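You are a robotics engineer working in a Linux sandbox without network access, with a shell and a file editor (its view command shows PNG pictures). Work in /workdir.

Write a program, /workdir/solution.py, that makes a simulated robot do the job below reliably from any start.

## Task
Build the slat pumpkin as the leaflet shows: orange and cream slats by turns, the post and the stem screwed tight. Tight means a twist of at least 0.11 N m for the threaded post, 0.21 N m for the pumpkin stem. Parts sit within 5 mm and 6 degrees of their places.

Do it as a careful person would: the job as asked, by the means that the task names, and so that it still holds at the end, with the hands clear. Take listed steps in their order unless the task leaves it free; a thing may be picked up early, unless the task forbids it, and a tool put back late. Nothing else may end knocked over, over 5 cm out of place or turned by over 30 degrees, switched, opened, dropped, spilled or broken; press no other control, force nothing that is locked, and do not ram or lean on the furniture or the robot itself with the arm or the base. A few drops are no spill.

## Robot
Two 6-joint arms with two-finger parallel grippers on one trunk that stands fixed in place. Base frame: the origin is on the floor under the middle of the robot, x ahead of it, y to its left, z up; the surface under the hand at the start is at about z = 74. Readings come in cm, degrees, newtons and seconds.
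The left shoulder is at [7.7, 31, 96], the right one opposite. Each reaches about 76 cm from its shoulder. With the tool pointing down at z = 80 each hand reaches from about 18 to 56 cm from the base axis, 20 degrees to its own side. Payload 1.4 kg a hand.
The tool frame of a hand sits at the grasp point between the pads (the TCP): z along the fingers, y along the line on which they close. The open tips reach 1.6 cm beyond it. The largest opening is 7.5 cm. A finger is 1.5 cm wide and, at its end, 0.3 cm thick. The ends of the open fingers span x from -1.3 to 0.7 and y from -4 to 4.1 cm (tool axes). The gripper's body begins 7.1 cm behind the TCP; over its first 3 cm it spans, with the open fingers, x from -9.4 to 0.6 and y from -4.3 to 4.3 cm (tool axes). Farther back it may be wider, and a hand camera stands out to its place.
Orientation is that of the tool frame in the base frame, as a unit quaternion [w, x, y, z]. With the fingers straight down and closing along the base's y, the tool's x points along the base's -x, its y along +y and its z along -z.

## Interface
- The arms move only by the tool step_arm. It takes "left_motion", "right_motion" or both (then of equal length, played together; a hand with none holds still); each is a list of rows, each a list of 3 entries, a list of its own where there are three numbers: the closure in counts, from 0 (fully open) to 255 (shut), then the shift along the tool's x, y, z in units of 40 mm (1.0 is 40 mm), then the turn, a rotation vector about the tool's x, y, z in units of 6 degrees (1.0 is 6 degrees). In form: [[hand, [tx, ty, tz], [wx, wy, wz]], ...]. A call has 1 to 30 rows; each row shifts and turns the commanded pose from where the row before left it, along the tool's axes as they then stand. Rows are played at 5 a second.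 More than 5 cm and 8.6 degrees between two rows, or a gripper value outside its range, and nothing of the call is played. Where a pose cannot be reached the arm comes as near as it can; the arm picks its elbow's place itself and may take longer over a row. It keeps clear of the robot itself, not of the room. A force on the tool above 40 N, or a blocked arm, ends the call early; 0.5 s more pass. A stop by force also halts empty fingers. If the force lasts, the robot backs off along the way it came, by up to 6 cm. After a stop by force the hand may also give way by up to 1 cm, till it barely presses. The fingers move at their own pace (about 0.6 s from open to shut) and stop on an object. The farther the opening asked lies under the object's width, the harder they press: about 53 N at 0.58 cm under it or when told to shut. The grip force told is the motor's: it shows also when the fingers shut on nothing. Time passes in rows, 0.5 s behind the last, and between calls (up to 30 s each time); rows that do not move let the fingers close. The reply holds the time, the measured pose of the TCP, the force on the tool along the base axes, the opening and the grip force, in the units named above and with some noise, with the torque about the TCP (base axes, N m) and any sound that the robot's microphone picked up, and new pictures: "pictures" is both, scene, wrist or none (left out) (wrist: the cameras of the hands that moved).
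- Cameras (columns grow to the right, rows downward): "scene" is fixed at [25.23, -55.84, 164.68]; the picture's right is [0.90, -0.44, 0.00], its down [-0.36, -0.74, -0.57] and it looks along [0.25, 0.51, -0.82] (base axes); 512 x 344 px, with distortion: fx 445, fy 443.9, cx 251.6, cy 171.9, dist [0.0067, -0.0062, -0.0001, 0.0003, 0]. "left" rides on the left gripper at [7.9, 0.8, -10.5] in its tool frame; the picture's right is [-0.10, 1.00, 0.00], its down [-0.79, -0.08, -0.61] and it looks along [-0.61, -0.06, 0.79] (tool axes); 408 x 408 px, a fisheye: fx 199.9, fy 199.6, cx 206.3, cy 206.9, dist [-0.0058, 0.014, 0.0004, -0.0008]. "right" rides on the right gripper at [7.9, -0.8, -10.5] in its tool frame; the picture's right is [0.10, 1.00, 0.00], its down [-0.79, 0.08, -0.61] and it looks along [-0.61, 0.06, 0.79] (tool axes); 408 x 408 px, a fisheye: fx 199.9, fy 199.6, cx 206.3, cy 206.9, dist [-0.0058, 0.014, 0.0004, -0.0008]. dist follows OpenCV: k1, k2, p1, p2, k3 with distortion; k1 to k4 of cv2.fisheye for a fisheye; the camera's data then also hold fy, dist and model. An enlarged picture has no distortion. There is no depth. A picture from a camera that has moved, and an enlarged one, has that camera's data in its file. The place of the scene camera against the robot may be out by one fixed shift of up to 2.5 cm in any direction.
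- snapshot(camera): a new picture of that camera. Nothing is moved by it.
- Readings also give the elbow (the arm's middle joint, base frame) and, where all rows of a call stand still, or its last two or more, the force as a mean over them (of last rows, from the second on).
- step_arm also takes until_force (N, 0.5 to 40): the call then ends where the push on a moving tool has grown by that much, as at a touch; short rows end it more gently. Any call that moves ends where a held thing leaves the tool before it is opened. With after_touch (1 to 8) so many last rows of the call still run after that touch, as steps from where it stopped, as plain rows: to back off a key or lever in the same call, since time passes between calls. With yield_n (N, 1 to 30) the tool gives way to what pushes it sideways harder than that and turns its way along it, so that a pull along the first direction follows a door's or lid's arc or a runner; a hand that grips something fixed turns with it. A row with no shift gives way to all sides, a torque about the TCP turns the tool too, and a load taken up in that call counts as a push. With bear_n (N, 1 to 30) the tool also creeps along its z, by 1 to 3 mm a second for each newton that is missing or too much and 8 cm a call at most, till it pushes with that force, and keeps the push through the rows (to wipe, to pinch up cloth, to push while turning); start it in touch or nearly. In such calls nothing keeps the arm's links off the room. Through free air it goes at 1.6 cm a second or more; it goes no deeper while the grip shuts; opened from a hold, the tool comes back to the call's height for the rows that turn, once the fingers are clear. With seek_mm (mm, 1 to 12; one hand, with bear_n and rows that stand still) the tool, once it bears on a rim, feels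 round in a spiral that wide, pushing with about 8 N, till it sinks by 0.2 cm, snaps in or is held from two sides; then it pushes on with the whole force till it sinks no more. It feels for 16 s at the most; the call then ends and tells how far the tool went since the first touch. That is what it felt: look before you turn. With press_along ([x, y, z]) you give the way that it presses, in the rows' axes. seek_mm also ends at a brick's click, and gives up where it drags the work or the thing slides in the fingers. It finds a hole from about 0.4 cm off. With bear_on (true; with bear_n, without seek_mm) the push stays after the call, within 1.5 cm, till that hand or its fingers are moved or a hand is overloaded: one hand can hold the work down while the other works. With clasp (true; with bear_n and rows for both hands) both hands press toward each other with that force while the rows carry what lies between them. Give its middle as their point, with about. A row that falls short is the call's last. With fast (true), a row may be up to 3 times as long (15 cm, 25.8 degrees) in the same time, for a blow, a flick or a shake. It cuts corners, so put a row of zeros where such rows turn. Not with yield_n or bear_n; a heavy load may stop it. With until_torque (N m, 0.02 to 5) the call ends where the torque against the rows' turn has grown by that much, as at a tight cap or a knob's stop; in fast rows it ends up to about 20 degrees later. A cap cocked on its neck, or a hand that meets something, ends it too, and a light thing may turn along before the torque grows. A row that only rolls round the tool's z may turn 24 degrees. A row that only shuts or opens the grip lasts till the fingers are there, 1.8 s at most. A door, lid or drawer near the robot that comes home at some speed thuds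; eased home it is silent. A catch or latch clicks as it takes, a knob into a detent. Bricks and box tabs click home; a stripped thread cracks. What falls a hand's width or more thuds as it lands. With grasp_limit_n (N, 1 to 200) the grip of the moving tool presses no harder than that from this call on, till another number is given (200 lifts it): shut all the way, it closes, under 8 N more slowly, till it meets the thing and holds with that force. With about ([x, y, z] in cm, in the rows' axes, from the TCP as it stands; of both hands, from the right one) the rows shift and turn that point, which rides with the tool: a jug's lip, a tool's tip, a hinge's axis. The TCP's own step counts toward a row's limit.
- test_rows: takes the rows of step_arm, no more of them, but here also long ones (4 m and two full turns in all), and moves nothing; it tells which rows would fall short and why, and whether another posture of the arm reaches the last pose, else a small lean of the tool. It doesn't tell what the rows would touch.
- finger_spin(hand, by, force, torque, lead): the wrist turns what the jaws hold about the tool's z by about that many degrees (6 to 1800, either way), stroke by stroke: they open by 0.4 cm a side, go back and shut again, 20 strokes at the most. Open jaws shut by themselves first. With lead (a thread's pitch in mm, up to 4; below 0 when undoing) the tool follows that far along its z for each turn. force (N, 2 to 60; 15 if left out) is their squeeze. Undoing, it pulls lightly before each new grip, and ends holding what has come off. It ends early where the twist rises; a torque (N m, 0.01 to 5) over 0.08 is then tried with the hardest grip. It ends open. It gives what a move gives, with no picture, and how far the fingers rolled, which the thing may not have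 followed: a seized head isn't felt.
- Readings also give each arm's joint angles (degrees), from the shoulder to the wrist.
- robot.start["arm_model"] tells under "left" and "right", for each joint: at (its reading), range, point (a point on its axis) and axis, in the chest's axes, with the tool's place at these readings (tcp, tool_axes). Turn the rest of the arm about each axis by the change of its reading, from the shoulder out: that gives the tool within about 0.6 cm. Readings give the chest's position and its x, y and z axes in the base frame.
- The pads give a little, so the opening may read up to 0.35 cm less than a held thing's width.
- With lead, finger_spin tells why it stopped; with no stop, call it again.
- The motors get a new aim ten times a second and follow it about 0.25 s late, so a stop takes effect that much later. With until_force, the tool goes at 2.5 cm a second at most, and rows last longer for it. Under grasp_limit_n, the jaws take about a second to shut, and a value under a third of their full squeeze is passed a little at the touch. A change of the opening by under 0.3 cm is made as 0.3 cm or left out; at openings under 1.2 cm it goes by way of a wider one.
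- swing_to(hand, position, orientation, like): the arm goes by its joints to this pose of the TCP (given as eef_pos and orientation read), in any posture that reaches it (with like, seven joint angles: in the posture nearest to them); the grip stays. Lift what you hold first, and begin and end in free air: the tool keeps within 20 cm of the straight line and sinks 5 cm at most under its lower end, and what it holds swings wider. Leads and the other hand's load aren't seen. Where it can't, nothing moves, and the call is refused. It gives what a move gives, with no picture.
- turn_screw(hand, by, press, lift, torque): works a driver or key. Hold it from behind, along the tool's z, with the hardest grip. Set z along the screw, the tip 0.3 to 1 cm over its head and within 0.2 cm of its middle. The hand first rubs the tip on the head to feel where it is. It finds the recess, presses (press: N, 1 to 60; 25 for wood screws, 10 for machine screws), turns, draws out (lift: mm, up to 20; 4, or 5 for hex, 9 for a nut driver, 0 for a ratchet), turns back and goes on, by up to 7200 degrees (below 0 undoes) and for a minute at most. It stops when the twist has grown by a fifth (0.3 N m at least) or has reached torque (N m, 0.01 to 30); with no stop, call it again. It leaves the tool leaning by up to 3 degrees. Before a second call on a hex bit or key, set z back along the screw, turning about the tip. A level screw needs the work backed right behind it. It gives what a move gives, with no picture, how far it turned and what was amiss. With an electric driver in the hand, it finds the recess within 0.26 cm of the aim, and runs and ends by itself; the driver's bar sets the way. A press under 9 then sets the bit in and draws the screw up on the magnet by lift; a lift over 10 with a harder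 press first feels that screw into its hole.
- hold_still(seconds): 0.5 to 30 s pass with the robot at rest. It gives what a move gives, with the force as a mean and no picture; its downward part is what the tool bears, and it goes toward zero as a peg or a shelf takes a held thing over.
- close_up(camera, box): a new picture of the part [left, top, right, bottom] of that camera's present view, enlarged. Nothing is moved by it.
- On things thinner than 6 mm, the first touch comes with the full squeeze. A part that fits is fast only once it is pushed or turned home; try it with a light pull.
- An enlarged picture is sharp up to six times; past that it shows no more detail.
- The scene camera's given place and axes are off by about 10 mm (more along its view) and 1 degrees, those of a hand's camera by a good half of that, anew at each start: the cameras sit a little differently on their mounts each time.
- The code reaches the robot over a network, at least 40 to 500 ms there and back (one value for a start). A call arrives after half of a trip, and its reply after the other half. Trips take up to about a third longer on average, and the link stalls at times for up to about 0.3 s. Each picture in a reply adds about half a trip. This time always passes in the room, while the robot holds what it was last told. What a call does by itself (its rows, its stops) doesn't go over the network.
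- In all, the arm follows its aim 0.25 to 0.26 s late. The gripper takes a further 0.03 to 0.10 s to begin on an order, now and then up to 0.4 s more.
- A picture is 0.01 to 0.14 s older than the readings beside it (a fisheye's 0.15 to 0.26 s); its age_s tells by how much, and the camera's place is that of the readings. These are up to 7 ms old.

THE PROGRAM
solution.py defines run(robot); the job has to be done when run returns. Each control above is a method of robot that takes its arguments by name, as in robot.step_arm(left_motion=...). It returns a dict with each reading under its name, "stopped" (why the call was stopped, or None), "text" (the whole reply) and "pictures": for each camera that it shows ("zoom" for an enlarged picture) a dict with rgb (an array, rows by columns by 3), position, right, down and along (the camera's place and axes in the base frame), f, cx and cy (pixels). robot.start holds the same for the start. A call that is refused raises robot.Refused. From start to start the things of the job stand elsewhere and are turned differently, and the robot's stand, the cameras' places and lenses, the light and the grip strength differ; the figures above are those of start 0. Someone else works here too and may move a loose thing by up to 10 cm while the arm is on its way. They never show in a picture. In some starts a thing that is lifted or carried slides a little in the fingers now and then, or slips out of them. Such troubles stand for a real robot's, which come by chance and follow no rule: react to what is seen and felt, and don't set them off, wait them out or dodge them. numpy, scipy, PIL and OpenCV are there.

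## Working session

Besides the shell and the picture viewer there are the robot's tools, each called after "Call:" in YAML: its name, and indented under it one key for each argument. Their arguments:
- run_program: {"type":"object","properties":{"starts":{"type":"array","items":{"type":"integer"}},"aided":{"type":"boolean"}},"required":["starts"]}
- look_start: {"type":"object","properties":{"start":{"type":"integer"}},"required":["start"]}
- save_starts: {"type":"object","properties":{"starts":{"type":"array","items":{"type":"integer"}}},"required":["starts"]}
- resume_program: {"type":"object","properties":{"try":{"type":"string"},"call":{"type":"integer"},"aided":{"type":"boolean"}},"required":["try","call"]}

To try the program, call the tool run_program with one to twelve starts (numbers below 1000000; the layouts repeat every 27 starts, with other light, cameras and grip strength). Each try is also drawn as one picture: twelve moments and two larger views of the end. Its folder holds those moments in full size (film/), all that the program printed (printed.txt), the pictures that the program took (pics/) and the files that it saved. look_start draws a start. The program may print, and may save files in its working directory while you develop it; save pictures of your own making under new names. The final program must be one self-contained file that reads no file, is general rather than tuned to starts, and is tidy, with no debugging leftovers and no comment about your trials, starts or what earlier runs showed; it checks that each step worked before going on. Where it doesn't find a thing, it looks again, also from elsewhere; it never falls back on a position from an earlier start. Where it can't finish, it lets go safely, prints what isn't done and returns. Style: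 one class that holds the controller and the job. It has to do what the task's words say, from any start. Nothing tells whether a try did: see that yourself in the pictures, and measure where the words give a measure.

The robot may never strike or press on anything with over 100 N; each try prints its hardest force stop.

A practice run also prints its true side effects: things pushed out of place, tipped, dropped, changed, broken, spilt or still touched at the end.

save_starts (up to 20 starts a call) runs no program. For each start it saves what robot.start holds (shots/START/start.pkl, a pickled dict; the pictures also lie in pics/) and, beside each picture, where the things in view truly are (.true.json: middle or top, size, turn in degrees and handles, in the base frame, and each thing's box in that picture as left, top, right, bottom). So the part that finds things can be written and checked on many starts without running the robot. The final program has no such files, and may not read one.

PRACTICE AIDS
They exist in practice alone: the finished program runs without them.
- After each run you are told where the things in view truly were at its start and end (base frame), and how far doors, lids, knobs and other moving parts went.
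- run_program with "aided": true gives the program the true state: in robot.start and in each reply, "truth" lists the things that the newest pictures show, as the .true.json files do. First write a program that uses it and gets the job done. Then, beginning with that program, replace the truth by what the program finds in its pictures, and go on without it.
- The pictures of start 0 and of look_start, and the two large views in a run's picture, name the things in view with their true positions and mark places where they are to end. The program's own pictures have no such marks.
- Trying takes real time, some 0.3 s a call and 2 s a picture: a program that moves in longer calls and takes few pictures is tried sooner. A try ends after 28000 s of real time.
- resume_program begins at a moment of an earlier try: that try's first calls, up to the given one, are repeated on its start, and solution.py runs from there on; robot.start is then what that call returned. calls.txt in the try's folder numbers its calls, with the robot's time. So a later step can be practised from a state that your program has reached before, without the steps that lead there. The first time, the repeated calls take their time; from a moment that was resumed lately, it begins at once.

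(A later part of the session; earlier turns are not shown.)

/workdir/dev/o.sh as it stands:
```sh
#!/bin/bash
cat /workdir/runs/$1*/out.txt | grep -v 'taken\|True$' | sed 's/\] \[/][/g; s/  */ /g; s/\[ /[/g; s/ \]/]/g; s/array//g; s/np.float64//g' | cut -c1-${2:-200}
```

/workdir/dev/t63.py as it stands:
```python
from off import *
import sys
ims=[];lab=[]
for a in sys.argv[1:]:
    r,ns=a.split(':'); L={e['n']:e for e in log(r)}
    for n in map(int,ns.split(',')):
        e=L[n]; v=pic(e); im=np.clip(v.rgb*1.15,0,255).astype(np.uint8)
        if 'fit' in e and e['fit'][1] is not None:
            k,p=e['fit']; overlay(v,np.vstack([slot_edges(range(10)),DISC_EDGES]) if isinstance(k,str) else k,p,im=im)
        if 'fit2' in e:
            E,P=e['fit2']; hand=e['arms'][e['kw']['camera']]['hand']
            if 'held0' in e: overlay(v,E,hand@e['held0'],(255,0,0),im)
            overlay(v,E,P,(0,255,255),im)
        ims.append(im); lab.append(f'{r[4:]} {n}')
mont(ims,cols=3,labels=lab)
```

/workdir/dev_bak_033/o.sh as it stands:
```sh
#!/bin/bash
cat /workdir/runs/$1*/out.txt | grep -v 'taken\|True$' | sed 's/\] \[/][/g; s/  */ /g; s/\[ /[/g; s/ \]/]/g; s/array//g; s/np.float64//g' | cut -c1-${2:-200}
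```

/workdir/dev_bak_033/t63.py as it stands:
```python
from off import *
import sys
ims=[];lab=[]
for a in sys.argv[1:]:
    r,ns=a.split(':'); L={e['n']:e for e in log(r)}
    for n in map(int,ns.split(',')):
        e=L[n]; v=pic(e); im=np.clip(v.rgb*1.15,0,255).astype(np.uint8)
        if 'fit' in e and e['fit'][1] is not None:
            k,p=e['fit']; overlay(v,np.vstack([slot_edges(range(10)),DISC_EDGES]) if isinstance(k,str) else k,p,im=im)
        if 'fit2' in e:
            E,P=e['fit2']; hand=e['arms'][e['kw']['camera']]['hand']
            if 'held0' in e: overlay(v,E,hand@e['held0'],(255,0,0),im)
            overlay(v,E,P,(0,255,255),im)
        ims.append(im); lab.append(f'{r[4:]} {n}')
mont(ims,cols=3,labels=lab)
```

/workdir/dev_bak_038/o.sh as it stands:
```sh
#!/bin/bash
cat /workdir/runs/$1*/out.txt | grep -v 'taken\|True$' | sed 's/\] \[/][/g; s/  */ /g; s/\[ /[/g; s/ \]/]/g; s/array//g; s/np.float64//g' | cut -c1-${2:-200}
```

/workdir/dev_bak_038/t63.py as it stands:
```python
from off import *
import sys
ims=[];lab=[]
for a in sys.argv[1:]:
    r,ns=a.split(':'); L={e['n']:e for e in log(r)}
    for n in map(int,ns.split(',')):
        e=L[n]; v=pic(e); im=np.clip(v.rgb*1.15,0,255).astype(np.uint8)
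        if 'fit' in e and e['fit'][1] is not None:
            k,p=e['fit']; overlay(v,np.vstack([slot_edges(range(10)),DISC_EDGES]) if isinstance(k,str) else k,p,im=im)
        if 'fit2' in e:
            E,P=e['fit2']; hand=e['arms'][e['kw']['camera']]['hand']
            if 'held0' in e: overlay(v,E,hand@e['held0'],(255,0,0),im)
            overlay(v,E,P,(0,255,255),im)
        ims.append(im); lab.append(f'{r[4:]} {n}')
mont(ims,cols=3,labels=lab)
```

```bash
cd /workdir/dev; cat d_parts.py f_job.py
```

```text
    # ---- Fetching the loose parts ----

    def sight_part(self, arm, part, pose, doubt):
        """Measures a standing part near this pose, from where the hand is. None if it is not there."""
        corners = carry(pose, part.shown[::5, 0])
        view = self.close_up(arm, np.vstack([corners + doubt * outward(yaw) for yaw in range(0, 360, 90)]), 4)
        return locate(view, part, pose[:3, 3], doubt, 0.5)

    def find(self, part, places, swerves):
        """Searches the table round these places, and confirms what it finds by a nearer look."""
        for swerve, (x, y) in product(swerves, places):
            arm, middle = self.left if y > 0 else self.right, np.array([x, y, TABLE + part.grip / 2])
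            self.travel(arm, self.viewing_pose(arm, middle, self.facing(arm, middle) + swerve, 25, 103))
            view = self.close_up(arm, np.vstack([circle(middle + z * UP, 17) for z in (-3, 6)]), 0)
            pose = locate(view, part, middle, 14, 0.33)
            if pose is not None:
                pose = self.sight_part(arm, part, pose, 2.0)
            if pose is not None:
                return pose
        raise RuntimeError(f'the {part.name} was not found')

    def plan_grip(self, part, pose, steepest):
        """The hand, yaw and pitch that suit a standing part best, or None."""
        place, plans = carry(pose, [0, 0, part.grip + 2]), []
        for arm in (self.left, self.right):
            for swerve in range(-80, 81, 5) if part is CAP else [0]:
                yaw = self.facing(arm, place) + swerve
                askew = abs(wrap(yaw - heading(pose[:3, 0]), 180)) if part is CAP else 0
                pitches = range(16, steepest + 1, 2) if askew <= 26 else []
                pitch = self.least_pitch(arm, lambda pitch: tool_pose(place, yaw, pitch), pitches)
                if pitch is not None:
                    plans.append((pitch + 0.3 * askew + 0.05 * abs(swerve), arm, yaw, pitch))
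        return min(plans, key=lambda plan: plan[0])[1:] if plans else None

    def grip_part(self, part, pose, arm, yaw, pitch):
        """Shuts the fingers on a standing part and lifts it. Gives whether they hold it."""
        def grip(up=0.0):
            return tool_pose(carry(pose, [0, 0, part.grip + up]), yaw, pitch)

        arm.closure = closure_for(7.5)
        self.travel(arm, shifted(grip(5.5), -3 * outward(yaw)))
        seen = self.sight_part(arm, part, pose, 2.0)
        if seen is None:
            self.glide(arm, shifted(grip(8), -4 * outward(yaw + 35)), rest=2)
            seen = self.sight_part(arm, part, pose, 2.0)
        if seen is None:
            return False
        pose = seen
        arm.closure = closure_for(part.opening)
        self.glide(arm, grip(4.8), pace=1.2, rest=0)
        self.land(arm, grip(2.5), grip(), pace=0.6)
        self.settle(arm, grip())
        if abs(self.set_fingers(arm, 0) - part.width) < 0.45:
            held = inverse(self.hand(arm)) @ upright(pose[:3, 3], heading(pose[:3, 0]) if part is CAP else yaw)
            self.lift(arm, 3.5, pace=0.7)
            if self.holds(arm):
                arm.load, arm.held = part.edges, shifted(held, [0, -carry(held, [0, 0, part.grip])[1], 0])
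                return True
        self.set_fingers(arm, part.opening)
        self.lift(arm, 5)
        return False

    def pull_cap(self, pose):
        """Draws the cap nearer with the shut fingers hooked over its far rim, clear of its leaves.

        Where the rim is hard to reach, they turn the near leaf toward the arm or, if it points there, pinch it.
        """
        def hook(pitch, up, drawn=0.0):
            end = carry(pose, [0, 0, CAP_HEIGHT + up]) + catch - drawn * outward(way)
            return tool_pose(end - tool_pose([0, 0, 0], yaw, pitch)[:3, :3] @ FINGER_END, yaw, pitch)

        arm = self.left if pose[1, 3] > 0 else self.right
        yaw = self.facing(arm, pose[:3, 3])
        leaves = wrap(heading(pose[:3, 0]) - yaw, 180)
        way, pinching = yaw - np.copysign(max(0, 52 - abs(leaves)), leaves), False
        catch = (CAP_RADIUS + 1.1) * outward(way)
        pitch = self.least_pitch(arm, lambda pitch: hook(pitch, 1.5), range(20, 48, 2))
        if pitch is None:
            catch, pinching = -4.7 * outward(yaw + leaves), abs(leaves) < 36
            if pinching:
                way, yaw = yaw, yaw + 0.6 * leaves
            else:
                across = yaw + leaves - np.copysign(90, leaves)
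                way, catch = (yaw + across) / 2, catch + 2.6 * outward(across)
            pitch = self.least_pitch(arm, lambda pitch: hook(pitch, 1.5), range(20, 58, 2))
        if pitch is None:
            raise RuntimeError('the cap is out of reach')
        arm.closure = closure_for(7.5)
        self.travel(arm, hook(pitch, 5, 2 if pinching else 6))
        pose = self.sight_part(arm, CAP, pose, 2.0)
        if pose is not None:
            arm.closure = closure_for(6.0 if pinching else 0.6)
            self.land(arm, hook(pitch, 1.5), hook(pitch, -1.1))
            self.settle(arm, hook(pitch, -1.1))
            if pinching:
                self.set_fingers(arm, 0)
            self.glide(arm, hook(pitch, -1.4, 6.5), start=hook(pitch, -1.1), pace=0.5)
            if pinching:
                self.release(arm, 6.0)
            self.glide(arm, hook(pitch, 4, 5.5), pace=1.0, rest=0)
            arm.closure = closure_for(7.5)

    def fetch(self, part, places):
        """Finds a part and lifts it. Gives the hand that holds it."""
        for attempt in range(12):
            pose = self.find(part, places, np.roll([0, 25, -25], attempt // 3))
            places = [pose[:2, 3], *places]
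            plan = self.plan_grip(part, pose, 40 if part is CAP else 58)
            if plan is None and part is CAP:
                self.pull_cap(pose)
            elif plan is None:
                raise RuntimeError(f'the {part.name} is out of reach')
            elif self.grip_part(part, pose, *plan):
                return plan[0]
        raise RuntimeError(f'the {part.name} could not be picked up')

    # ---- Steps 2, 5 and 6: the parts that go on a stud ----

    def sight_mating(self, arm, part):
        """Measures the held part and the free stud in one picture.

        Gives the place of the part's foot when it just touches the stud.
        """
        if not self.holds(arm):
            raise RuntimeError(f'the {part.name} slipped out')
        view = self.close_up(arm, np.vstack([self.work_points(), carry(self.carried(arm), part.edges[:, 0])]), 6)
        arm.held = track_held([view], self.hand(arm), part, arm.held)
        cover(view, carry(self.carried(arm), part.edges[:, 0]))
        return carry(self.sight_work(view, 1.6), [0, 0, part.stud - part.mouth])

    def set_on_stud(self, arm, part, yaw):
        """Pecks at the free stud with the held part till it is seen to have sunk onto it."""
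        tip = carry(self.disc, [0, 0, part.stud])
        self.travel(arm, self.holding(arm, tip + 3.5 * UP, yaw))
        tip = self.sight_mating(arm, part) + part.mouth * UP
        self.glide(arm, self.holding(arm, tip + 1.2 * UP, yaw), rest=2)
        self.reckon_aim(arm, 0.5)
        seat, bias = self.sight_mating(arm, part), np.zeros(3)
        for ahead, aside in 3 * PECKS:
            aimed = seat + ahead * outward(yaw) + aside * outward(yaw + 90)
            self.peck(arm, self.holding(arm, aimed + bias, yaw), 1.3, 0.8)
            bias += 0.6 * (aimed - self.carried(arm)[:3, 3]) * [1, 1, 0]
            seat = self.sight_mating(arm, part)
            foot = self.carried(arm)[:3, 3]
            miss, ray = foot - seat, foot - self.camera(arm)[:3, 3]
            if miss[2] < -0.37 and length(miss[:2]) < 0.45:
                return
            if abs(miss[2]) < 0.3:
                seat += 0.7 * ray * miss[2] / ray[2]    # the two touch: a gap between them is an error in depth
            if miss[2] < -0.2:
                self.lift(arm, 0.6 - miss[2], pace=0.5)
        raise RuntimeError(f'the {part.name} did not go onto its stud')

    def start_thread(self, arm, part):
        """Sets the held part on its stud and turns it on far enough to stand by itself."""
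        facing = self.facing(arm, self.disc[:3, 3])
        self.set_on_stud(arm, part, facing + 55)
        foot = self.carried(arm)[:3, 3] - 0.5 * UP
        self.glide(arm, *[self.holding(arm, foot, facing + yaw) for yaw in range(50, -66, -5)])
        self.top = part
        self.release(arm, part.opening)
        self.lift(arm, 5.5)

    def twist(self, arm, height, press):
        """Takes the part on the disc's axis at this height and gives it half a turn, pressing it down.

        The disc is kept at the work spot meanwhile. Gives the twists felt on the way, in N m.
        """
        place = carry(self.disc, [0, 0, height])
        start = self.facing(arm, place) + 90
        self.glide(arm, tool_pose(place, start - 90, 0), tool_pose(place, start - 12, 0), rest=0)
        self.land(arm, tool_pose(place, start - 8, 0), tool_pose(place, start, 0))
        self.set_fingers(arm, 0)
        if not self.holds(arm):
            raise RuntimeError('the fingers found nothing to turn')
        held = inverse(self.hand(arm)) @ upright(place, start)
        pull = (WORK_SPOT - place) * [1, 1, 0]
        pull /= max(1.0, length(pull))
        poses = [upright(place - press * UP + pull * share, start - 180 * share) @ inverse(held)
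                 for share in np.linspace(0, 1, 4)]
        self.glide(arm, poses[0])
        twists = []
        for here, there in zip(poses, poses[1:]):
            self.glide(arm, there, start=here)
            twists.append(self.reading[arm.name + '_moment'][2])
        self.disc = upright([*carry(self.hand(arm) @ held, [0, 0, 0])[:2], DISC_TOP], heading(self.disc[:3, 0]))
        return twists

    def screw_tight(self, arm, part, height, wanted):
        """Turns the part on, stroke by stroke, till it takes the disc along with this twist."""
        def over(up):
            return tool_pose(carry(self.disc, [0, 0, height + up]), self.facing(arm, self.disc[:3, 3]) - 30, 0)

        def sight():
            self.sight_work(self.close_up(arm, self.work_points(), 2), 1.2, 90 if part is STEM else 18)

        opening, press = part.width + 2.0, 0.6
        arm.closure = closure_for(opening)
        if length(gap(self.hand(arm), over(0))[:2]) > 5:
            self.travel(arm, over(5.5))
        self.glide(arm, over(5.5), rest=2)
        sight()
        self.glide(arm, over(3), over(0), pace=0.8, rest=0)
        for _ in range(18):
            twists = self.twist(arm, height, press)
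            self.release(arm, opening)
            sight()
            if min(twists[-2:]) > wanted:
                self.lift(arm, 5)
                return
            if twists[-1] > 0.13:
                press = min(press + 1.0, 3.6)
        raise RuntimeError(f'the {part.name} did not get tight')

    def bring(self, part, places, action):
        """Fetches a part and sets it on by this action, anew if it slips out. Gives the hand that did it."""
        for _ in range(3):
            arm = self.fetch(part, places)
            if part is POST:
                self.lift(arm, CLEAR - 1 - self.carried(arm)[2, 3], pace=0.9)
            try:
                self.persist(action, arm, part)
                return arm
            except RuntimeError:
                if self.holds(arm):
                    raise
                self.release(arm, 7.5)
        raise RuntimeError(f'the {part.name} keeps slipping out')

    def fit_post(self):
        """Step 2: lifts the post over the slats and screws it onto the disc's stud."""
        self.survey_racks()
        y = min(slat.pose[1, 3] for slat in self.racked if slat.arm is self.left)
        arm = self.bring(POST, [(62, y + 3), (62, y - 10), (66, y + 14)], self.start_thread)
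        self.persist(self.screw_tight, arm, POST, 12.6, 0.2)

    def set_cap(self, arm, part):
        """Lowers the held cap over the stud and the slats' horns, with its leaves in line with two slats."""
        def in_line(yaw):
            return yaw + wrap(heading(self.disc[:3, 0]) + looking(inverse(arm.held)) - yaw, 36)

        yaw = in_line(self.facing(arm, self.disc[:3, 3]))
        self.set_on_stud(arm, part, yaw)
        seated = self.holding(arm, [*self.carried(arm)[:2, 3], DISC_TOP + CAP_SEAT[2, 3] - 1.0], in_line(yaw))
        self.glide(arm, seated, pace=0.3)
        self.disc, self.top = upright(self.disc[:3, 3], heading((seated @ arm.held)[:3, 0])), part
        self.release(arm, 6.8)
        self.lift(arm, 4.5)

    def check_cap(self, arm):
        top = carry(self.disc, [0, 0, CAP_TOP])
        self.travel(arm, self.viewing_pose(arm, top, self.facing(arm, top), 20, 99))
        if self.sight_work(self.close_up(arm, self.work_points(), 4), 1.4)[2, 3] > DISC_TOP + 0.45:
            raise RuntimeError('the cap does not sit')

    def fit_cap(self):
        """Step 5: sets the leaf cap on."""
        self.arrange_work()
        arm = self.bring(CAP, [(62, -22), (62, -3), (56, -36), (62, 16), (46, -20), (46, 2)], self.set_cap)
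        self.persist(self.check_cap, arm)

    def fit_stem(self):
        """Step 6: screws the stem onto the post."""
        arm = self.bring(STEM, [(61, 9), (62, -8), (62, 26), (46, 8), (62, -26), (46, -12)], self.start_thread)
        self.persist(self.screw_tight, arm, STEM, CAP_TOP + 3.7, 0.33)

    # ---- The whole job ----

    def let_go(self, arm):
        """Sets down whatever the hand holds, beside the pumpkin, and parks the hand."""
        if arm.load is not None and self.holds(arm):
            self.lift(arm, 3)
            spot = tool_pose([34, 24 * arm.side, TABLE], 0, np.degrees(np.arccos(-self.hand(arm)[2, 2])))
            self.travel(arm, shifted(spot, (self.hang(arm, spot) + 2) * UP))
            self.lift(arm, -2.3, pace=0.4)
        if arm is self.busy:
            self.release(arm, min(7.5, self.width(arm) + 1.5))
            self.lift(arm, 5)
            self.park(arm)

    def steps(self):
        return [('the disc', self.place_disc), ('the post', self.fit_post),
                ('the orange slats', lambda: self.fit_slats('orange')),
                ('the cream slats', lambda: self.fit_slats('cream')),
                ('the leaf cap', self.fit_cap), ('the stem', self.fit_stem)]

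    def build(self):
        steps, troubles = self.steps(), (RuntimeError, LookupError, ValueError, cv2.error, self.robot.Refused)
        try:
            while steps:
                steps[0][1]()
                steps.pop(0)
            print('The pumpkin is built.')
        except troubles as trouble:
            print(f'Stopped: {trouble}. Not done: {", ".join(name for name, _ in steps)}.')
        for arm in sorted((self.left, self.right), key=lambda arm: arm is not self.busy):
            try:
                self.let_go(arm)
            except troubles as trouble:
                print(f'The {arm.name} hand could not be parked: {trouble}.')
```

```bash
cd /workdir/dev; cat c_disc.py; cat e29.py; cat z_dev.py
```

```text
    # ---- Step 1: the disc ----

    def ready_hands(self):
        """Parks both hands, after a look at their fingers against the bare table."""
        for arm in (self.left, self.right):
            for x, y, yaw in ((25, 25, -50), (28, 22, -20), (26, 18, -70)):
                self.travel(arm, tool_pose([x, y * arm.side, 88], yaw * arm.side, 0))
                if self.sight_fingers(arm):
                    break
        self.calibrate()

    def find_disc(self):
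        """Searches the table for the disc and measures its place. Gives the hand that is nearer to it."""
        for x, y, yaw in ((49, -1, 0), (49, 1, 0), (36, 10, 0), (36, -10, 0), (60, 8, -20), (60, -8, 20)):
            arm, middle = self.left if y > 0 else self.right, np.array([x, y, DISC_TOP])
            self.travel(arm, self.viewing_pose(arm, middle, yaw, 15, 103))
            score, pose = find_slots(self.close_up(arm, circle(middle, 21), 0), middle, 15, step=0.16)
            if score < 0.15 or pose[0, 3] > TABLE_END - DISC_RADIUS:
                continue
            self.disc_moved(pose)
            arm = self.left if pose[1, 3] > 0 else self.right
            for pitch, height, doubt in ((25, 99, 6), (30, 90, 3)):
                place = self.disc[:3, 3]
                self.travel(arm, self.viewing_pose(arm, place, self.facing(arm, place), pitch, height))
                if self.sight_disc(arm, doubt) is None:
                    break
                self.calibrate()
            else:
                return arm
        raise RuntimeError('the disc was not found')

    def drag_disc(self, arm):
        """Takes the disc by its stud and slides it to the work spot. Gives whether it kept hold of it."""
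        stud, yaw = self.disc[:3, 3] + 0.2 * UP, self.facing(arm, self.disc[:3, 3])

        def grip(pitch, up=0.0):
            end = stud - 0.2 * outward(yaw) + up * UP
            return tool_pose(end - tool_pose([0, 0, 0], yaw, pitch)[:3, :3] @ FINGER_END, yaw, pitch)

        pitch = self.least_pitch(arm, lambda pitch: grip(pitch, 4), range(16, 56, 2))
        if pitch is None:
            raise RuntimeError('the disc is out of reach')
        arm.closure = closure_for(3.2)
        self.glide(arm, grip(pitch, 5), rest=0)
        self.land(arm, grip(pitch, 2), grip(pitch), pace=0.5)
        self.settle(arm, grip(pitch))
        gripped = 0.35 < self.set_fingers(arm, 0) < 1.2
        if gripped:
            hand, start = self.hand(arm), self.disc[:3, 3]
            straight = np.clip(start[0] - 42, 0, 6)
            self.glide(arm, shifted(hand, [-straight, 0, 0]), shifted(hand, WORK_SPOT - start), pace=1.0, rest=3)
            self.disc_moved(shifted(self.disc, gap(hand, self.hand(arm))[:3] * [1, 1, 0]))
            gripped = self.holds(arm)
        self.set_fingers(arm, 3.2)
        self.lift(arm, 4)
        arm.closure = closure_for(7.5)
        return gripped

    def sight_disc_all_round(self, arm):
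        """Sights the disc from postures like those in which the hand will work. Gives whether it is there."""
        facing = self.facing(arm, WORK_SPOT)
        views = ((-45, 20, 97), (0, 30, 88), (-50, 10, 90), (-100, 12, 93), (10, 5, 87), (60, 15, 89), (100, 12, 92))
        seen = 0
        for swerve, pitch, height in views:
            pose = self.viewing_pose(arm, self.disc[:3, 3], facing + swerve * arm.side, pitch, height)
            if seen:
                self.swing(arm, self.within_reach(arm, pose), rest=2, pace=3.5)
            else:
                self.travel(arm, pose)
            seen += self.sight_disc(arm, 2.0 if seen else 6.0) is not None
            if seen == 1:
                self.calibrate()
            if not seen or length(self.disc[:3, 3] - WORK_SPOT) > 2.8:
                return False
        return seen >= 5

    def place_disc(self):
        """Slides the disc to the work spot and calibrates both arms on it."""
        self.ready_hands()
        for _ in range(5):
            arm = self.find_disc()
            other = self.left if arm is self.right else self.right
            if self.drag_disc(arm) and self.sight_disc_all_round(arm) and self.sight_disc_all_round(other):
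                self.calibrate()
                return
        raise RuntimeError('the disc did not come to the work spot')

    # ---- Keeping track of the work: the disc with all that is on it ----

    def slot_pose(self, slot, disc=None):
        """The pose of a slat that sits in this slot."""
        return (self.disc if disc is None else disc) @ upright([0, 0, 0], 36 * slot)

    def sight_slots(self, view, doubt, yaw_doubt, least=0.3):
        """Measures the disc's pose by its empty slots and its rim. None if it is not near its last place."""
        for slot in self.filled:
            cover(view, carry(self.slot_pose(slot), SLAT_EDGES[:, 0]))
        if self.top is POST:
            cover(view, carry(self.disc, POST_EDGES[:, 0]))
        slots = slot_edges([slot for slot in range(10) if slot not in self.filled])
        edges = np.vstack([slots, DISC_EDGES])
        poses = poses_about(self.disc, doubt, doubt, yaw_doubt)
        guess = poses[outline_scores(view, edges, poses, 0.12).argmax()]
        guess = fit_outline(view, edges, guess, [1, 1, 0.2, 0.4, 0.4, 5], (0.25, 0.15))[0]
        pose, share, _ = fit_outline(view, slots, guess, [0.3, 0.3, 0.1, 0.3, 0.3, 1], (0.15, 0.1), dark=True)
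        if share < 0.5 or outline_scores(view, edges, [pose], 0.12)[0] < least:
            return None
        self.disc = upright([*pose[:2, 3], DISC_TOP], heading(pose[:3, 0]))
        return pose

    def sight_top(self, view, doubt, yaw_doubt):
        """Measures the disc's pose by the top of the pumpkin. None if it is not near its last place."""
        edges = np.vstack([in_slots(SHOULDER_EDGES, self.filled), STUD_EDGES])
        if self.top is CAP:
            edges = np.vstack([moved_edges(CAP_SEAT, CAP_EDGES), cut(STUD_EDGES, CAP_TOP)])
        elif self.top is STEM:
            edges = moved_edges(CAP_SEAT, CAP_EDGES)
            cover(view, carry(self.disc, STEM_EDGES[:, 0] + CAP_TOP * UP))
        poses = poses_about(self.disc, doubt, doubt, yaw_doubt)
        guess = poses[outline_scores(view, edges, poses, 0.12).argmax()]
        pose, share, _ = fit_outline(view, edges, guess, [0.5, 0.5, 0.2, 0.4, 0.4, 3], (0.25, 0.15, 0.1),
                                     pivot=(0, 0, POST_LENGTH))
        if share < 0.4 or outline_scores(view, edges, [pose], 0.12)[0] < 0.42:
            return None
        self.disc = upright([*carry(pose, [0, 0, POST_LENGTH])[:2], DISC_TOP], heading(pose[:3, 0]))
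        return pose

    def sight_work(self, view, doubt, yaw_doubt=9):
        """Measures the disc's pose by what shows best at this stage."""
        pose = self.sight_top(view, doubt, yaw_doubt) if len(self.filled) > 3 else None
        if pose is None and len(self.filled) < 10:
            pose = self.sight_slots(view, doubt, yaw_doubt)
        if pose is None:
            raise LookupError('the disc is not where it was')
        return pose

    def work_points(self):
        """Points round what shows the disc's pose best at this stage."""
        top, rim = circle(self.disc[:3, 3] + 12.5 * UP, 7.5), circle(self.disc[:3, 3], DISC_RADIUS + 1)
        return rim if len(self.filled) <= 3 else top if len(self.filled) == 10 else np.vstack([top, rim])

    def free_hand(self):
        """The empty hand that suits the work's place best."""
        return min((arm for arm in (self.left, self.right) if arm.load is None),
                   key=lambda arm: -arm.side * self.disc[1, 3] - 3 * (arm is self.busy))

    def search_work(self, view):
        """Searches a picture for the work, far round its last place and at any turn."""
        edges = np.vstack([DISC_EDGES, slot_edges(range(10)) if self.top is None else POST_EDGES,
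                           in_slots(cut(SLAT_EDGES, 8.0)[::2], self.filled)])
        poses = poses_about(self.disc, 11, 11, 15, step=0.5, yaw_step=5)
        guess = poses[outline_scores(view, edges, poses, 0.25).argmax()]
        edges = np.vstack([edges, slot_edges([slot for slot in range(10) if slot not in self.filled])])
        poses = poses_about(guess, 0.5, 0.5, 180, step=0.25)
        turns = np.abs(wrap(heading(poses[:, :3, 0].T) - heading(self.disc[:3, 0])))
        self.disc = poses[(outline_scores(view, edges, poses, 0.13) - 0.0004 * turns).argmax()]
        self.sight_work(view, 1.0, 90 if self.top is CAP or self.top is STEM else 9)

    def find_work(self):
        """Looks for the work from above, and if need be from two more sides."""
        arm, last = self.free_hand(), self.disc
        for swerve in (0, 50, -50):
            middle = carry(last, [0, 0, 6])
            self.travel(arm, self.viewing_pose(arm, middle, self.facing(arm, middle) + swerve, 10, 104))
            try:
                self.search_work(self.close_up(arm, np.vstack([circle(middle + z * UP, 18) for z in (-6, 6)]), 0))
                self.sight_work(self.close_up(arm, self.work_points(), 4), 1.0)
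                return
            except LookupError:
                self.disc = last
        raise RuntimeError('the disc was not found again')

    def turn_needed(self):
        """How far the work has to turn for the next slot to point the way that is wanted."""
        if self.next_slot is None:
            return 0.0
        slot, yaw = self.next_slot
        return wrap(yaw - heading(self.slot_pose(slot)[:3, 0]))

    def well_placed(self, leeway=1.0):
        """Whether the work stands near the work spot, where the hand can get at the next slot."""
        if self.next_slot is None:
            return length(self.disc[:3, 3] - WORK_SPOT) < 2.0 * leeway
        rim = carry(self.slot_pose(self.next_slot[0]), [DISC_RADIUS, 0, 0])
        return (length(self.disc[:3, 3] - SLAT_SPOT) < 3.0 * leeway and abs(self.turn_needed()) < 12 * leeway
                and rim[0] > NEAREST_RIM - leeway)

    def move_work(self, arm):
        """Lifts the work by its top and sets it down at the work spot, turned for the next slot."""
        spin = np.clip(self.turn_needed(), -80, 80)
        facing = self.facing(arm, self.disc[:3, 3]) - spin / 2
        height, width = self.top.handle

        def grip(up=0.0):
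            end = carry(self.disc, [0, 0, height])
            lean = self.within_reach(arm, tool_pose(end + 4 * UP, facing, 6))[:3, :3]
            return frame(end + up * UP, lean) @ frame([0, 0, -FINGER_END[2]])

        arm.closure = closure_for(width + 2.4)
        self.travel(arm, grip(4))
        self.sight_work(self.close_up(arm, self.work_points(), 2), 1.6)
        self.land(arm, grip(2.3), grip(), pace=0.5)
        self.settle(arm, grip())
        if abs(self.set_fingers(arm, 0) - width) < 0.4:
            hand = self.hand(arm)
            goal = upright(WORK_SPOT if self.next_slot is None else SLAT_SPOT, heading(self.disc[:3, 0]) + spin)
            down = goal @ inverse(self.disc) @ hand
            self.glide(arm, shifted(hand, 2.5 * UP), shifted(down, 2.5 * UP), pace=0.8, rest=2)
            if self.holds(arm):
                self.glide(arm, down, start=shifted(down, 2.5 * UP), pace=0.3)
                self.disc = goal
        self.release(arm, width + 2.4)
        self.glide(arm, shifted(self.hand(arm), 4 * UP), pace=1.0, rest=2)
        self.sight_work(self.close_up(arm, self.work_points(), 6), 2.4, 15)

    def arrange_work(self):
        """Sees to it that the work is well placed."""
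        for _ in range(6):
            if self.well_placed():
                return
            arm = self.free_hand()
            try:
                if self.top is None:
                    self.drag_disc(arm)
                    self.find_work()
                else:
                    self.move_work(arm)
            except LookupError:
                self.find_work()
        raise RuntimeError('the disc could not be brought to the work spot')

    def persist(self, action, *arguments):
        """Does the action. Where the work is not at its place, fetches it back and begins the action anew."""
        for _ in range(4):
            try:
                return action(*arguments)
            except LookupError:
                self.lift(self.busy, 3)
                self.find_work()
                self.arrange_work()
        raise RuntimeError('the disc cannot be kept in sight')
def job(d):
    d.place_disc(); d.say('STEP cap')
    arm = d.fetch(CAP, [(62, -22), (62, -3), (56, -36), (62, 16), (46, -20), (46, 2)]); d.show(arm); print('ok')
def run(robot): devrun(robot,job)


import sys, pickle, os, traceback, time
np.set_printoptions(precision=2, suppress=True, linewidth=170)
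def fix_top(b):
    if 'top' not in b.__dict__: b.top=CAP if b.cap_set else POST if b.post_set else None
    elif b.top is not None: b.top={'post':POST,'cap':CAP,'stem':STEM}[b.top.name]
class Dev(PumpkinBuilder):
    def __init__(self, robot, state=None):
        self.log=[]; self.truth={}; self.out=open('out.txt','w',buffering=1); self.ncall=0
        if state:
            if isinstance(state,tuple): self.__dict__.update(pickle.loads(pickle.load(open(f'/workdir/runs/{state[0]}/states.pkl','rb'))[state[1]]))
            else: self.__dict__.update(pickle.load(open(state,'rb')))
            self.robot=robot
            if 'left_eef_pos' in robot.start: self.reading=robot.start
        else: super().__init__(robot)
        for k,v in dict(watch=None,next_slot=None).items(): self.__dict__.setdefault(k,v)
        self.filled=set(self.filled); fix_top(self)
        for a in (self.left,self.right): a.lens.rgb=np.zeros((408,408,0)); a.lens.hidden=None; a.__dict__.setdefault('load',None); a.__dict__.setdefault('held',None)
        self.states={}
        self.note_truth(robot.start)
    def say(self,*a): print('[%d %.0f]'%(self.ncall,self.reading['time']),*a,file=self.out)
    def note_truth(self,r):
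        if r.get('truth'):
            self.things=r['truth']
            for t in r['truth']: self.truth[t['name']]=t
    def call(self, control, **kw):
        r=super().call(control,**kw); self.ncall+=1; self.note_truth(r)
        e={k:v for k,v in r.items() if k!='pictures'}
        pics={c:dict(p,rgb=cv2.imencode('.png',p['rgb'])[1].tobytes()) for c,p in (r.get('pictures') or {}).items()}
        self.log.append(dict(n=self.ncall,control=control,kw=kw,reply=e,pics=pics,disc=self.disc,
            arms={a.name:dict(motors=a.motors.copy(),aim=a.aim.copy(),way=a.way.copy(),hand=self.hand(a),camera=self.camera(a),mount=a.mount) for a in (self.left,self.right)}))
        for l in r['text'].split('\n'):
            k=l.split(':')[0]
            if not (k=='time' or k.startswith(('left_','right_','chest')) or 'joints allow' in l or 'cx and cy of its own' in l or l.startswith('truth') or not l.strip()): self.say('   >',l[:300])
        if control!='step_arm': self.keep()
        return r
    def play(self,*a,**k):
        r=super().play(*a,**k); self.keep()
        if self.watch:
            arm=a[0]; seat,held,pt,ref=self.watch; S=inverse(seat)@self.hand(arm)@held; tip=carry(held,pt)
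            A=np.array([self.push_lead(arm,tip,seat[:3,k]) for k in range(3)]).T
            F=np.linalg.lstsq(A/FRICTION[:,None],(arm.aim-arm.motors)/FRICTION,rcond=None)[0]
            self.say('   .',carry(S,pt)-ref,turn_vector(S).round(1),'F',F.round(1))
        return r
    def insert_slat(self,arm,seat,side):
        self.watch=(seat,arm.held,TAB_CORNER,[4.85,0,0]); r=super().insert_slat(arm,seat,side); self.watch=None
        self.say('INSERT',side,r); return r
    def sight_held_slat(self,arm,earlier,held):
        super().sight_held_slat(arm,earlier,held); h=arm.held; D=inverse(held)@h; P=self.carried(arm); C=np.array([5.22,0,5.75]); tr=''
        ts=[t for t in getattr(self,'things',[]) if 'slat' in t['name']]
        if ts: t=min(ts,key=lambda t:length(np.array(t['centre'])-carry(P,C))); tr=('T',carry(inverse(P),t['centre'])-C,t['tilt'],round(np.degrees(np.arccos(P[2,2]))))
        self.say('held',h is not held,'tab',carry(D,TAB_CORNER)-TAB_CORNER,turn_vector(D)[1].round(1),*tr); self.log[-1]['fit2']=(HELD_SLAT_EDGES,P); self.log[-1]['held0']=held; self.keep()
    def sight_slots(self,view,*a):
        p=super().sight_slots(view,*a); self.log[-1]['fit']=('slots',p); self.log[-1]['hidden']=np.packbits(view.hidden)
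        self.say('disc',None if p is None else (p[:3,3],turn_vector(p))); return p
    def sight_top(self,view,*a):
        p=super().sight_top(view,*a); self.log[-1]['fit']=(moved_edges(CAP_SEAT,CAP_EDGES) if self.top is not POST else np.vstack([in_slots(SHOULDER_EDGES,self.filled),STUD_EDGES]),p); self.log[-1]['hidden']=np.packbits(view.hidden)
        self.say('top',None if p is None else (carry(p,[0,0,STUD_TIP]),turn_vector(p))); return p
    def sight_part(self,arm,part,pose,doubt):
        p=super().sight_part(arm,part,pose,doubt); self.log[-1]['fit']=(part.shown,p); self.say('part',part.name,None if p is None else (p[:3,3],turn_vector(p))); return p
    def twist(self,arm,place,press):
        t=super().twist(arm,place,press); self.say('twist',press,np.array(t),self.disc[:2,3],'z',self.hand(arm)[2,3].round(2),self.width(arm)); return t
    def set_on_stud(self,arm,part,yaw):
        self.pk=True; super().set_on_stud(arm,part,yaw); self.pk=None; self.say('ONSTUD',part.name)
    def peck(self,arm,pose,rise,sink):
        super().peck(arm,pose,rise,sink)
        if getattr(self,'pk',None): self.say('peck',self.carried(arm)[:3,3],'aimed',(pose@arm.held)[:3,3])
    def sight_mating(self,arm,part):
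        held=arm.held
        try: seat=super().sight_mating(arm,part)
        finally:
            P=self.carried(arm); D=inverse(held)@arm.held; self.say('held',part.name,arm.held is not held,D[:3,3],turn_vector(D)); self.log[-1]['fit2']=(part.in_hand,P); self.log[-1]['held0']=held
        tr=''
        t=[v for k,v in self.truth.items() if part.name in k]; q=self.truth.get('slotted disc')
        if t and q: tr=('T',np.array(t[0]['centre'][:2])-q['centre'][:2],t[0]['tilt'],t[0]['foot_top_z'][0])
        self.say('mate miss',P[:3,3]-seat,'mid',(carry(P,[0,0,part.edges[:,0,2].max()/2])-seat)[:2],'lean',np.degrees(P[:2,2]),*tr); return seat
    def grip_part(self,part,pose,arm,yaw,pitch):
        h=super().grip_part(part,pose,arm,yaw,pitch); self.say('GRIP',part.name,arm.name,round(yaw),pitch,self.width(arm),h and carry(arm.held,[0,0,part.grip])); return h
    def drag_disc(self,arm):
        r=super().drag_disc(arm); self.say('DRAG',r,self.disc[:3,3]); return r
    def settle(self,arm,pose):
        a=self.hand(arm)[:3,3]-pose[:3,3]; super().settle(arm,pose); self.say('settle',a,self.hand(arm)[:3,3]-pose[:3,3],'pitch',round(np.degrees(np.arccos(-pose[2,2]))))
    def pull_cap(self,pose):
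        self.say('PULL',pose[:3,3],round(heading(pose[:3,0]))); super().pull_cap(pose)
    def find_work(self):
        self.say('FINDWORK',self.disc[:3,3]); super().find_work(); self.say('FOUND',self.disc[:3,3])
    def move_work(self,arm):
        self.say('MOVE',arm.name,self.disc[:2,3],round(heading(self.disc[:3,0])),'by',round(self.turn_needed())); super().move_work(arm); self.say('MOVED',self.disc[:2,3],round(heading(self.disc[:3,0])))
    def sight_disc(self,arm,doubt):
        p=super().sight_disc(arm,doubt); self.log[-1]['fit']=('slots',p); self.say('sd',arm.name,None if p is None else p[:3,3]); return p
    def pick_slat(self,slat):
        h=super().pick_slat(slat); self.say('PICKED',slat.arm.name,slat.colour,round(slat.redness,2),slat.pose[:3,3],self.width(slat.arm),h and carry(slat.arm.held,SLAT_GRIP)); return h
    def set_slat(self,arm,slot):
        self.say('SLOT',slot,arm.name,round(heading(self.slot_pose(slot)[:3,0]))); self.keep(); super().set_slat(arm,slot)
    def light(self):
        d={k:v for k,v in self.__dict__.items() if k not in('robot','log','out','states','things')}
        if self.top is not None: d['top']=SimpleNamespace(name=self.top.name)
        d['reading']={k:v for k,v in self.reading.items() if k!='pictures'}
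        return pickle.dumps(d)
    def keep(self): self.states[self.ncall]=self.light()
    def show(self,arm,tag=''):
        H=self.hand(arm); r=self.reading; n=arm.name
        self.say(tag,n,'p',H[:3,3],'q-aim',arm.motors-arm.aim,'F',r[n+'_force'],'M',r[n+'_moment'],'w',r[n+'_width'],r[n+'_finger_force'])
    def tell(self,*names,cam='scene'):
        self.call('snapshot',camera=cam)
        for t in self.things:
            if any(n in t['name'] for n in names): self.say('   T',t['name'],t['centre'],t['yaw'],t['tilt'],t['foot_top_z'],{k:v for k,v in t.items() if k not in('name','centre','yaw','tilt','foot_top_z','size','box')})
    def checkpoint(self,tag):
        self.keep(); open(f'state_{tag}.pkl','wb').write(self.light()); self.say('CHECKPOINT',tag,'call',self.ncall)
    def finish(self): pickle.dump(self.log,open('log.pkl','wb')); pickle.dump(self.states,open('states.pkl','wb'))
def devrun(robot,f,state=None):
    d=Dev(robot,state)
    try: f(d)
    except Exception: d.say(traceback.format_exc()); print('EXC',traceback.format_exc()[-300:])
    finally: d.finish()
```

```bash
cd /workdir/dev; python3 t63.py 043_start94:77,96,103; ls ../runs | tail; ./o.sh 043_start94 | tail -60
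```

```text
040_start104
040_start105
040_start106
040_start107
040_start108
040_start109
041_start60
042_start40
043_start67
043_start94
[36 59] sd right [29.81 0.55 76.5]
[38 62] sd right [29.97 0.54 76.48]
[40 68] sd right [29.85 0.68 76.5]
[42 71] sd right [29.94 0.66 76.52]
[44 73] sd right [30.04 0.81 76.52]
[49 85] sd left [29.12 -0.38 76.55]
[51 88] sd left [29.75 0.55 76.29]
[53 92] sd left [29.86 0.3 76.62]
[55 95] sd left [29.86 -0.1 76.68]
[57 100] sd left [29.73 0.51 76.74]
[59 103] sd left [29.36 0.53 76.56]
[61 106] sd left [29.17 0.27 76.66]
[61 106] STEP cap
[66 115] part cap (([67.6 , -6.86, 73.64]), ([-0.05, 0.53, 90.27]))
[66 115] PULL [67.6 -6.86 73.64] 90
[69 125] part cap None
[73 131] part cap (([69.68, 0.93, 73.8]), ([-0.13, 0.37, 84.66]))
[73 131] PULL [69.68 0.93 73.8] 85
[77 145] part cap None
[81 151] part cap (([69.71, 2.16, 73.6]), ([0.47, -0.09, 85.17]))
[81 151] PULL [69.71 2.16 73.6] 85
[84 160] part cap (([69.64, 1.8 , 73.52]), ([0.32, 0.03, 85.84]))
[87 167] settle [-0.38 0.16 0.39][-0.41 -0.02 -0.26] pitch 56
[93 178] part cap (([70.21, 1.66, 73.41]), ([0.77, -0.32, 120.2]))
[93 178] PULL [70.21 1.66 73.41] 120
[96 187] part cap None
[100 193] part cap (([70.13, 1.6 , 73.41]), ([0.76, -0.39, 120.1]))
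[100 193] PULL [70.13 1.6 73.41] 120
[103 202] part cap None
[107 207] part cap (([70.15, 1.63, 73.41]), ([0.82, -0.43, 120.18]))
[107 207] PULL [70.15 1.63 73.41] 120
[110 217] part cap None
[114 223] part cap (([70.31, 1.72, 73.7]), ([0.39, -0.22, 120.21]))
[114 223] PULL [70.31 1.72 73.7] 120
[117 232] part cap None
[121 237] part cap (([70.34, 1.68, 73.71]), ([0.29, -0.23, 120.12]))
[121 237] PULL [70.34 1.68 73.71] 120
[124 246] part cap None
[128 251] part cap (([70.34, 1.67, 73.66]), ([0.39, -0.18, 120.14]))
[128 251] PULL [70.34 1.67 73.66] 120
[131 260] part cap None
[135 265] part cap (([70.24, 1.76, 73.55]), ([0.63, -0.31, 120.3]))
[135 265] PULL [70.24 1.76 73.55] 120
[138 275] part cap None
[142 280] part cap (([70.3 , 1.74, 73.57]), ([0.59, -0.28, 120.21]))
[142 280] PULL [70.3 1.74 73.57] 120
[145 289] part cap None
[149 293] part cap (([70.26, 1.72, 73.64]), ([0.56, -0.24, 120.22]))
[149 293] PULL [70.26 1.72 73.64] 120
[152 302] part cap None
[152 302] Traceback (most recent call last):
 File "solution.py", line 1806, in devrun
 try: f(d)
 ~^^^
 File "solution.py", line 1811, in job
 arm = d.fetch(CAP, [(62, -22), (62, -3), (56, -36), (62, 16), (46, -20), (46, 2)]); d.show(arm); print('ok')
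 File "solution.py", line 1320, in fetch
 raise RuntimeError(f'the {part.name} could not be picked up')
RuntimeError: the cap could not be picked up
```

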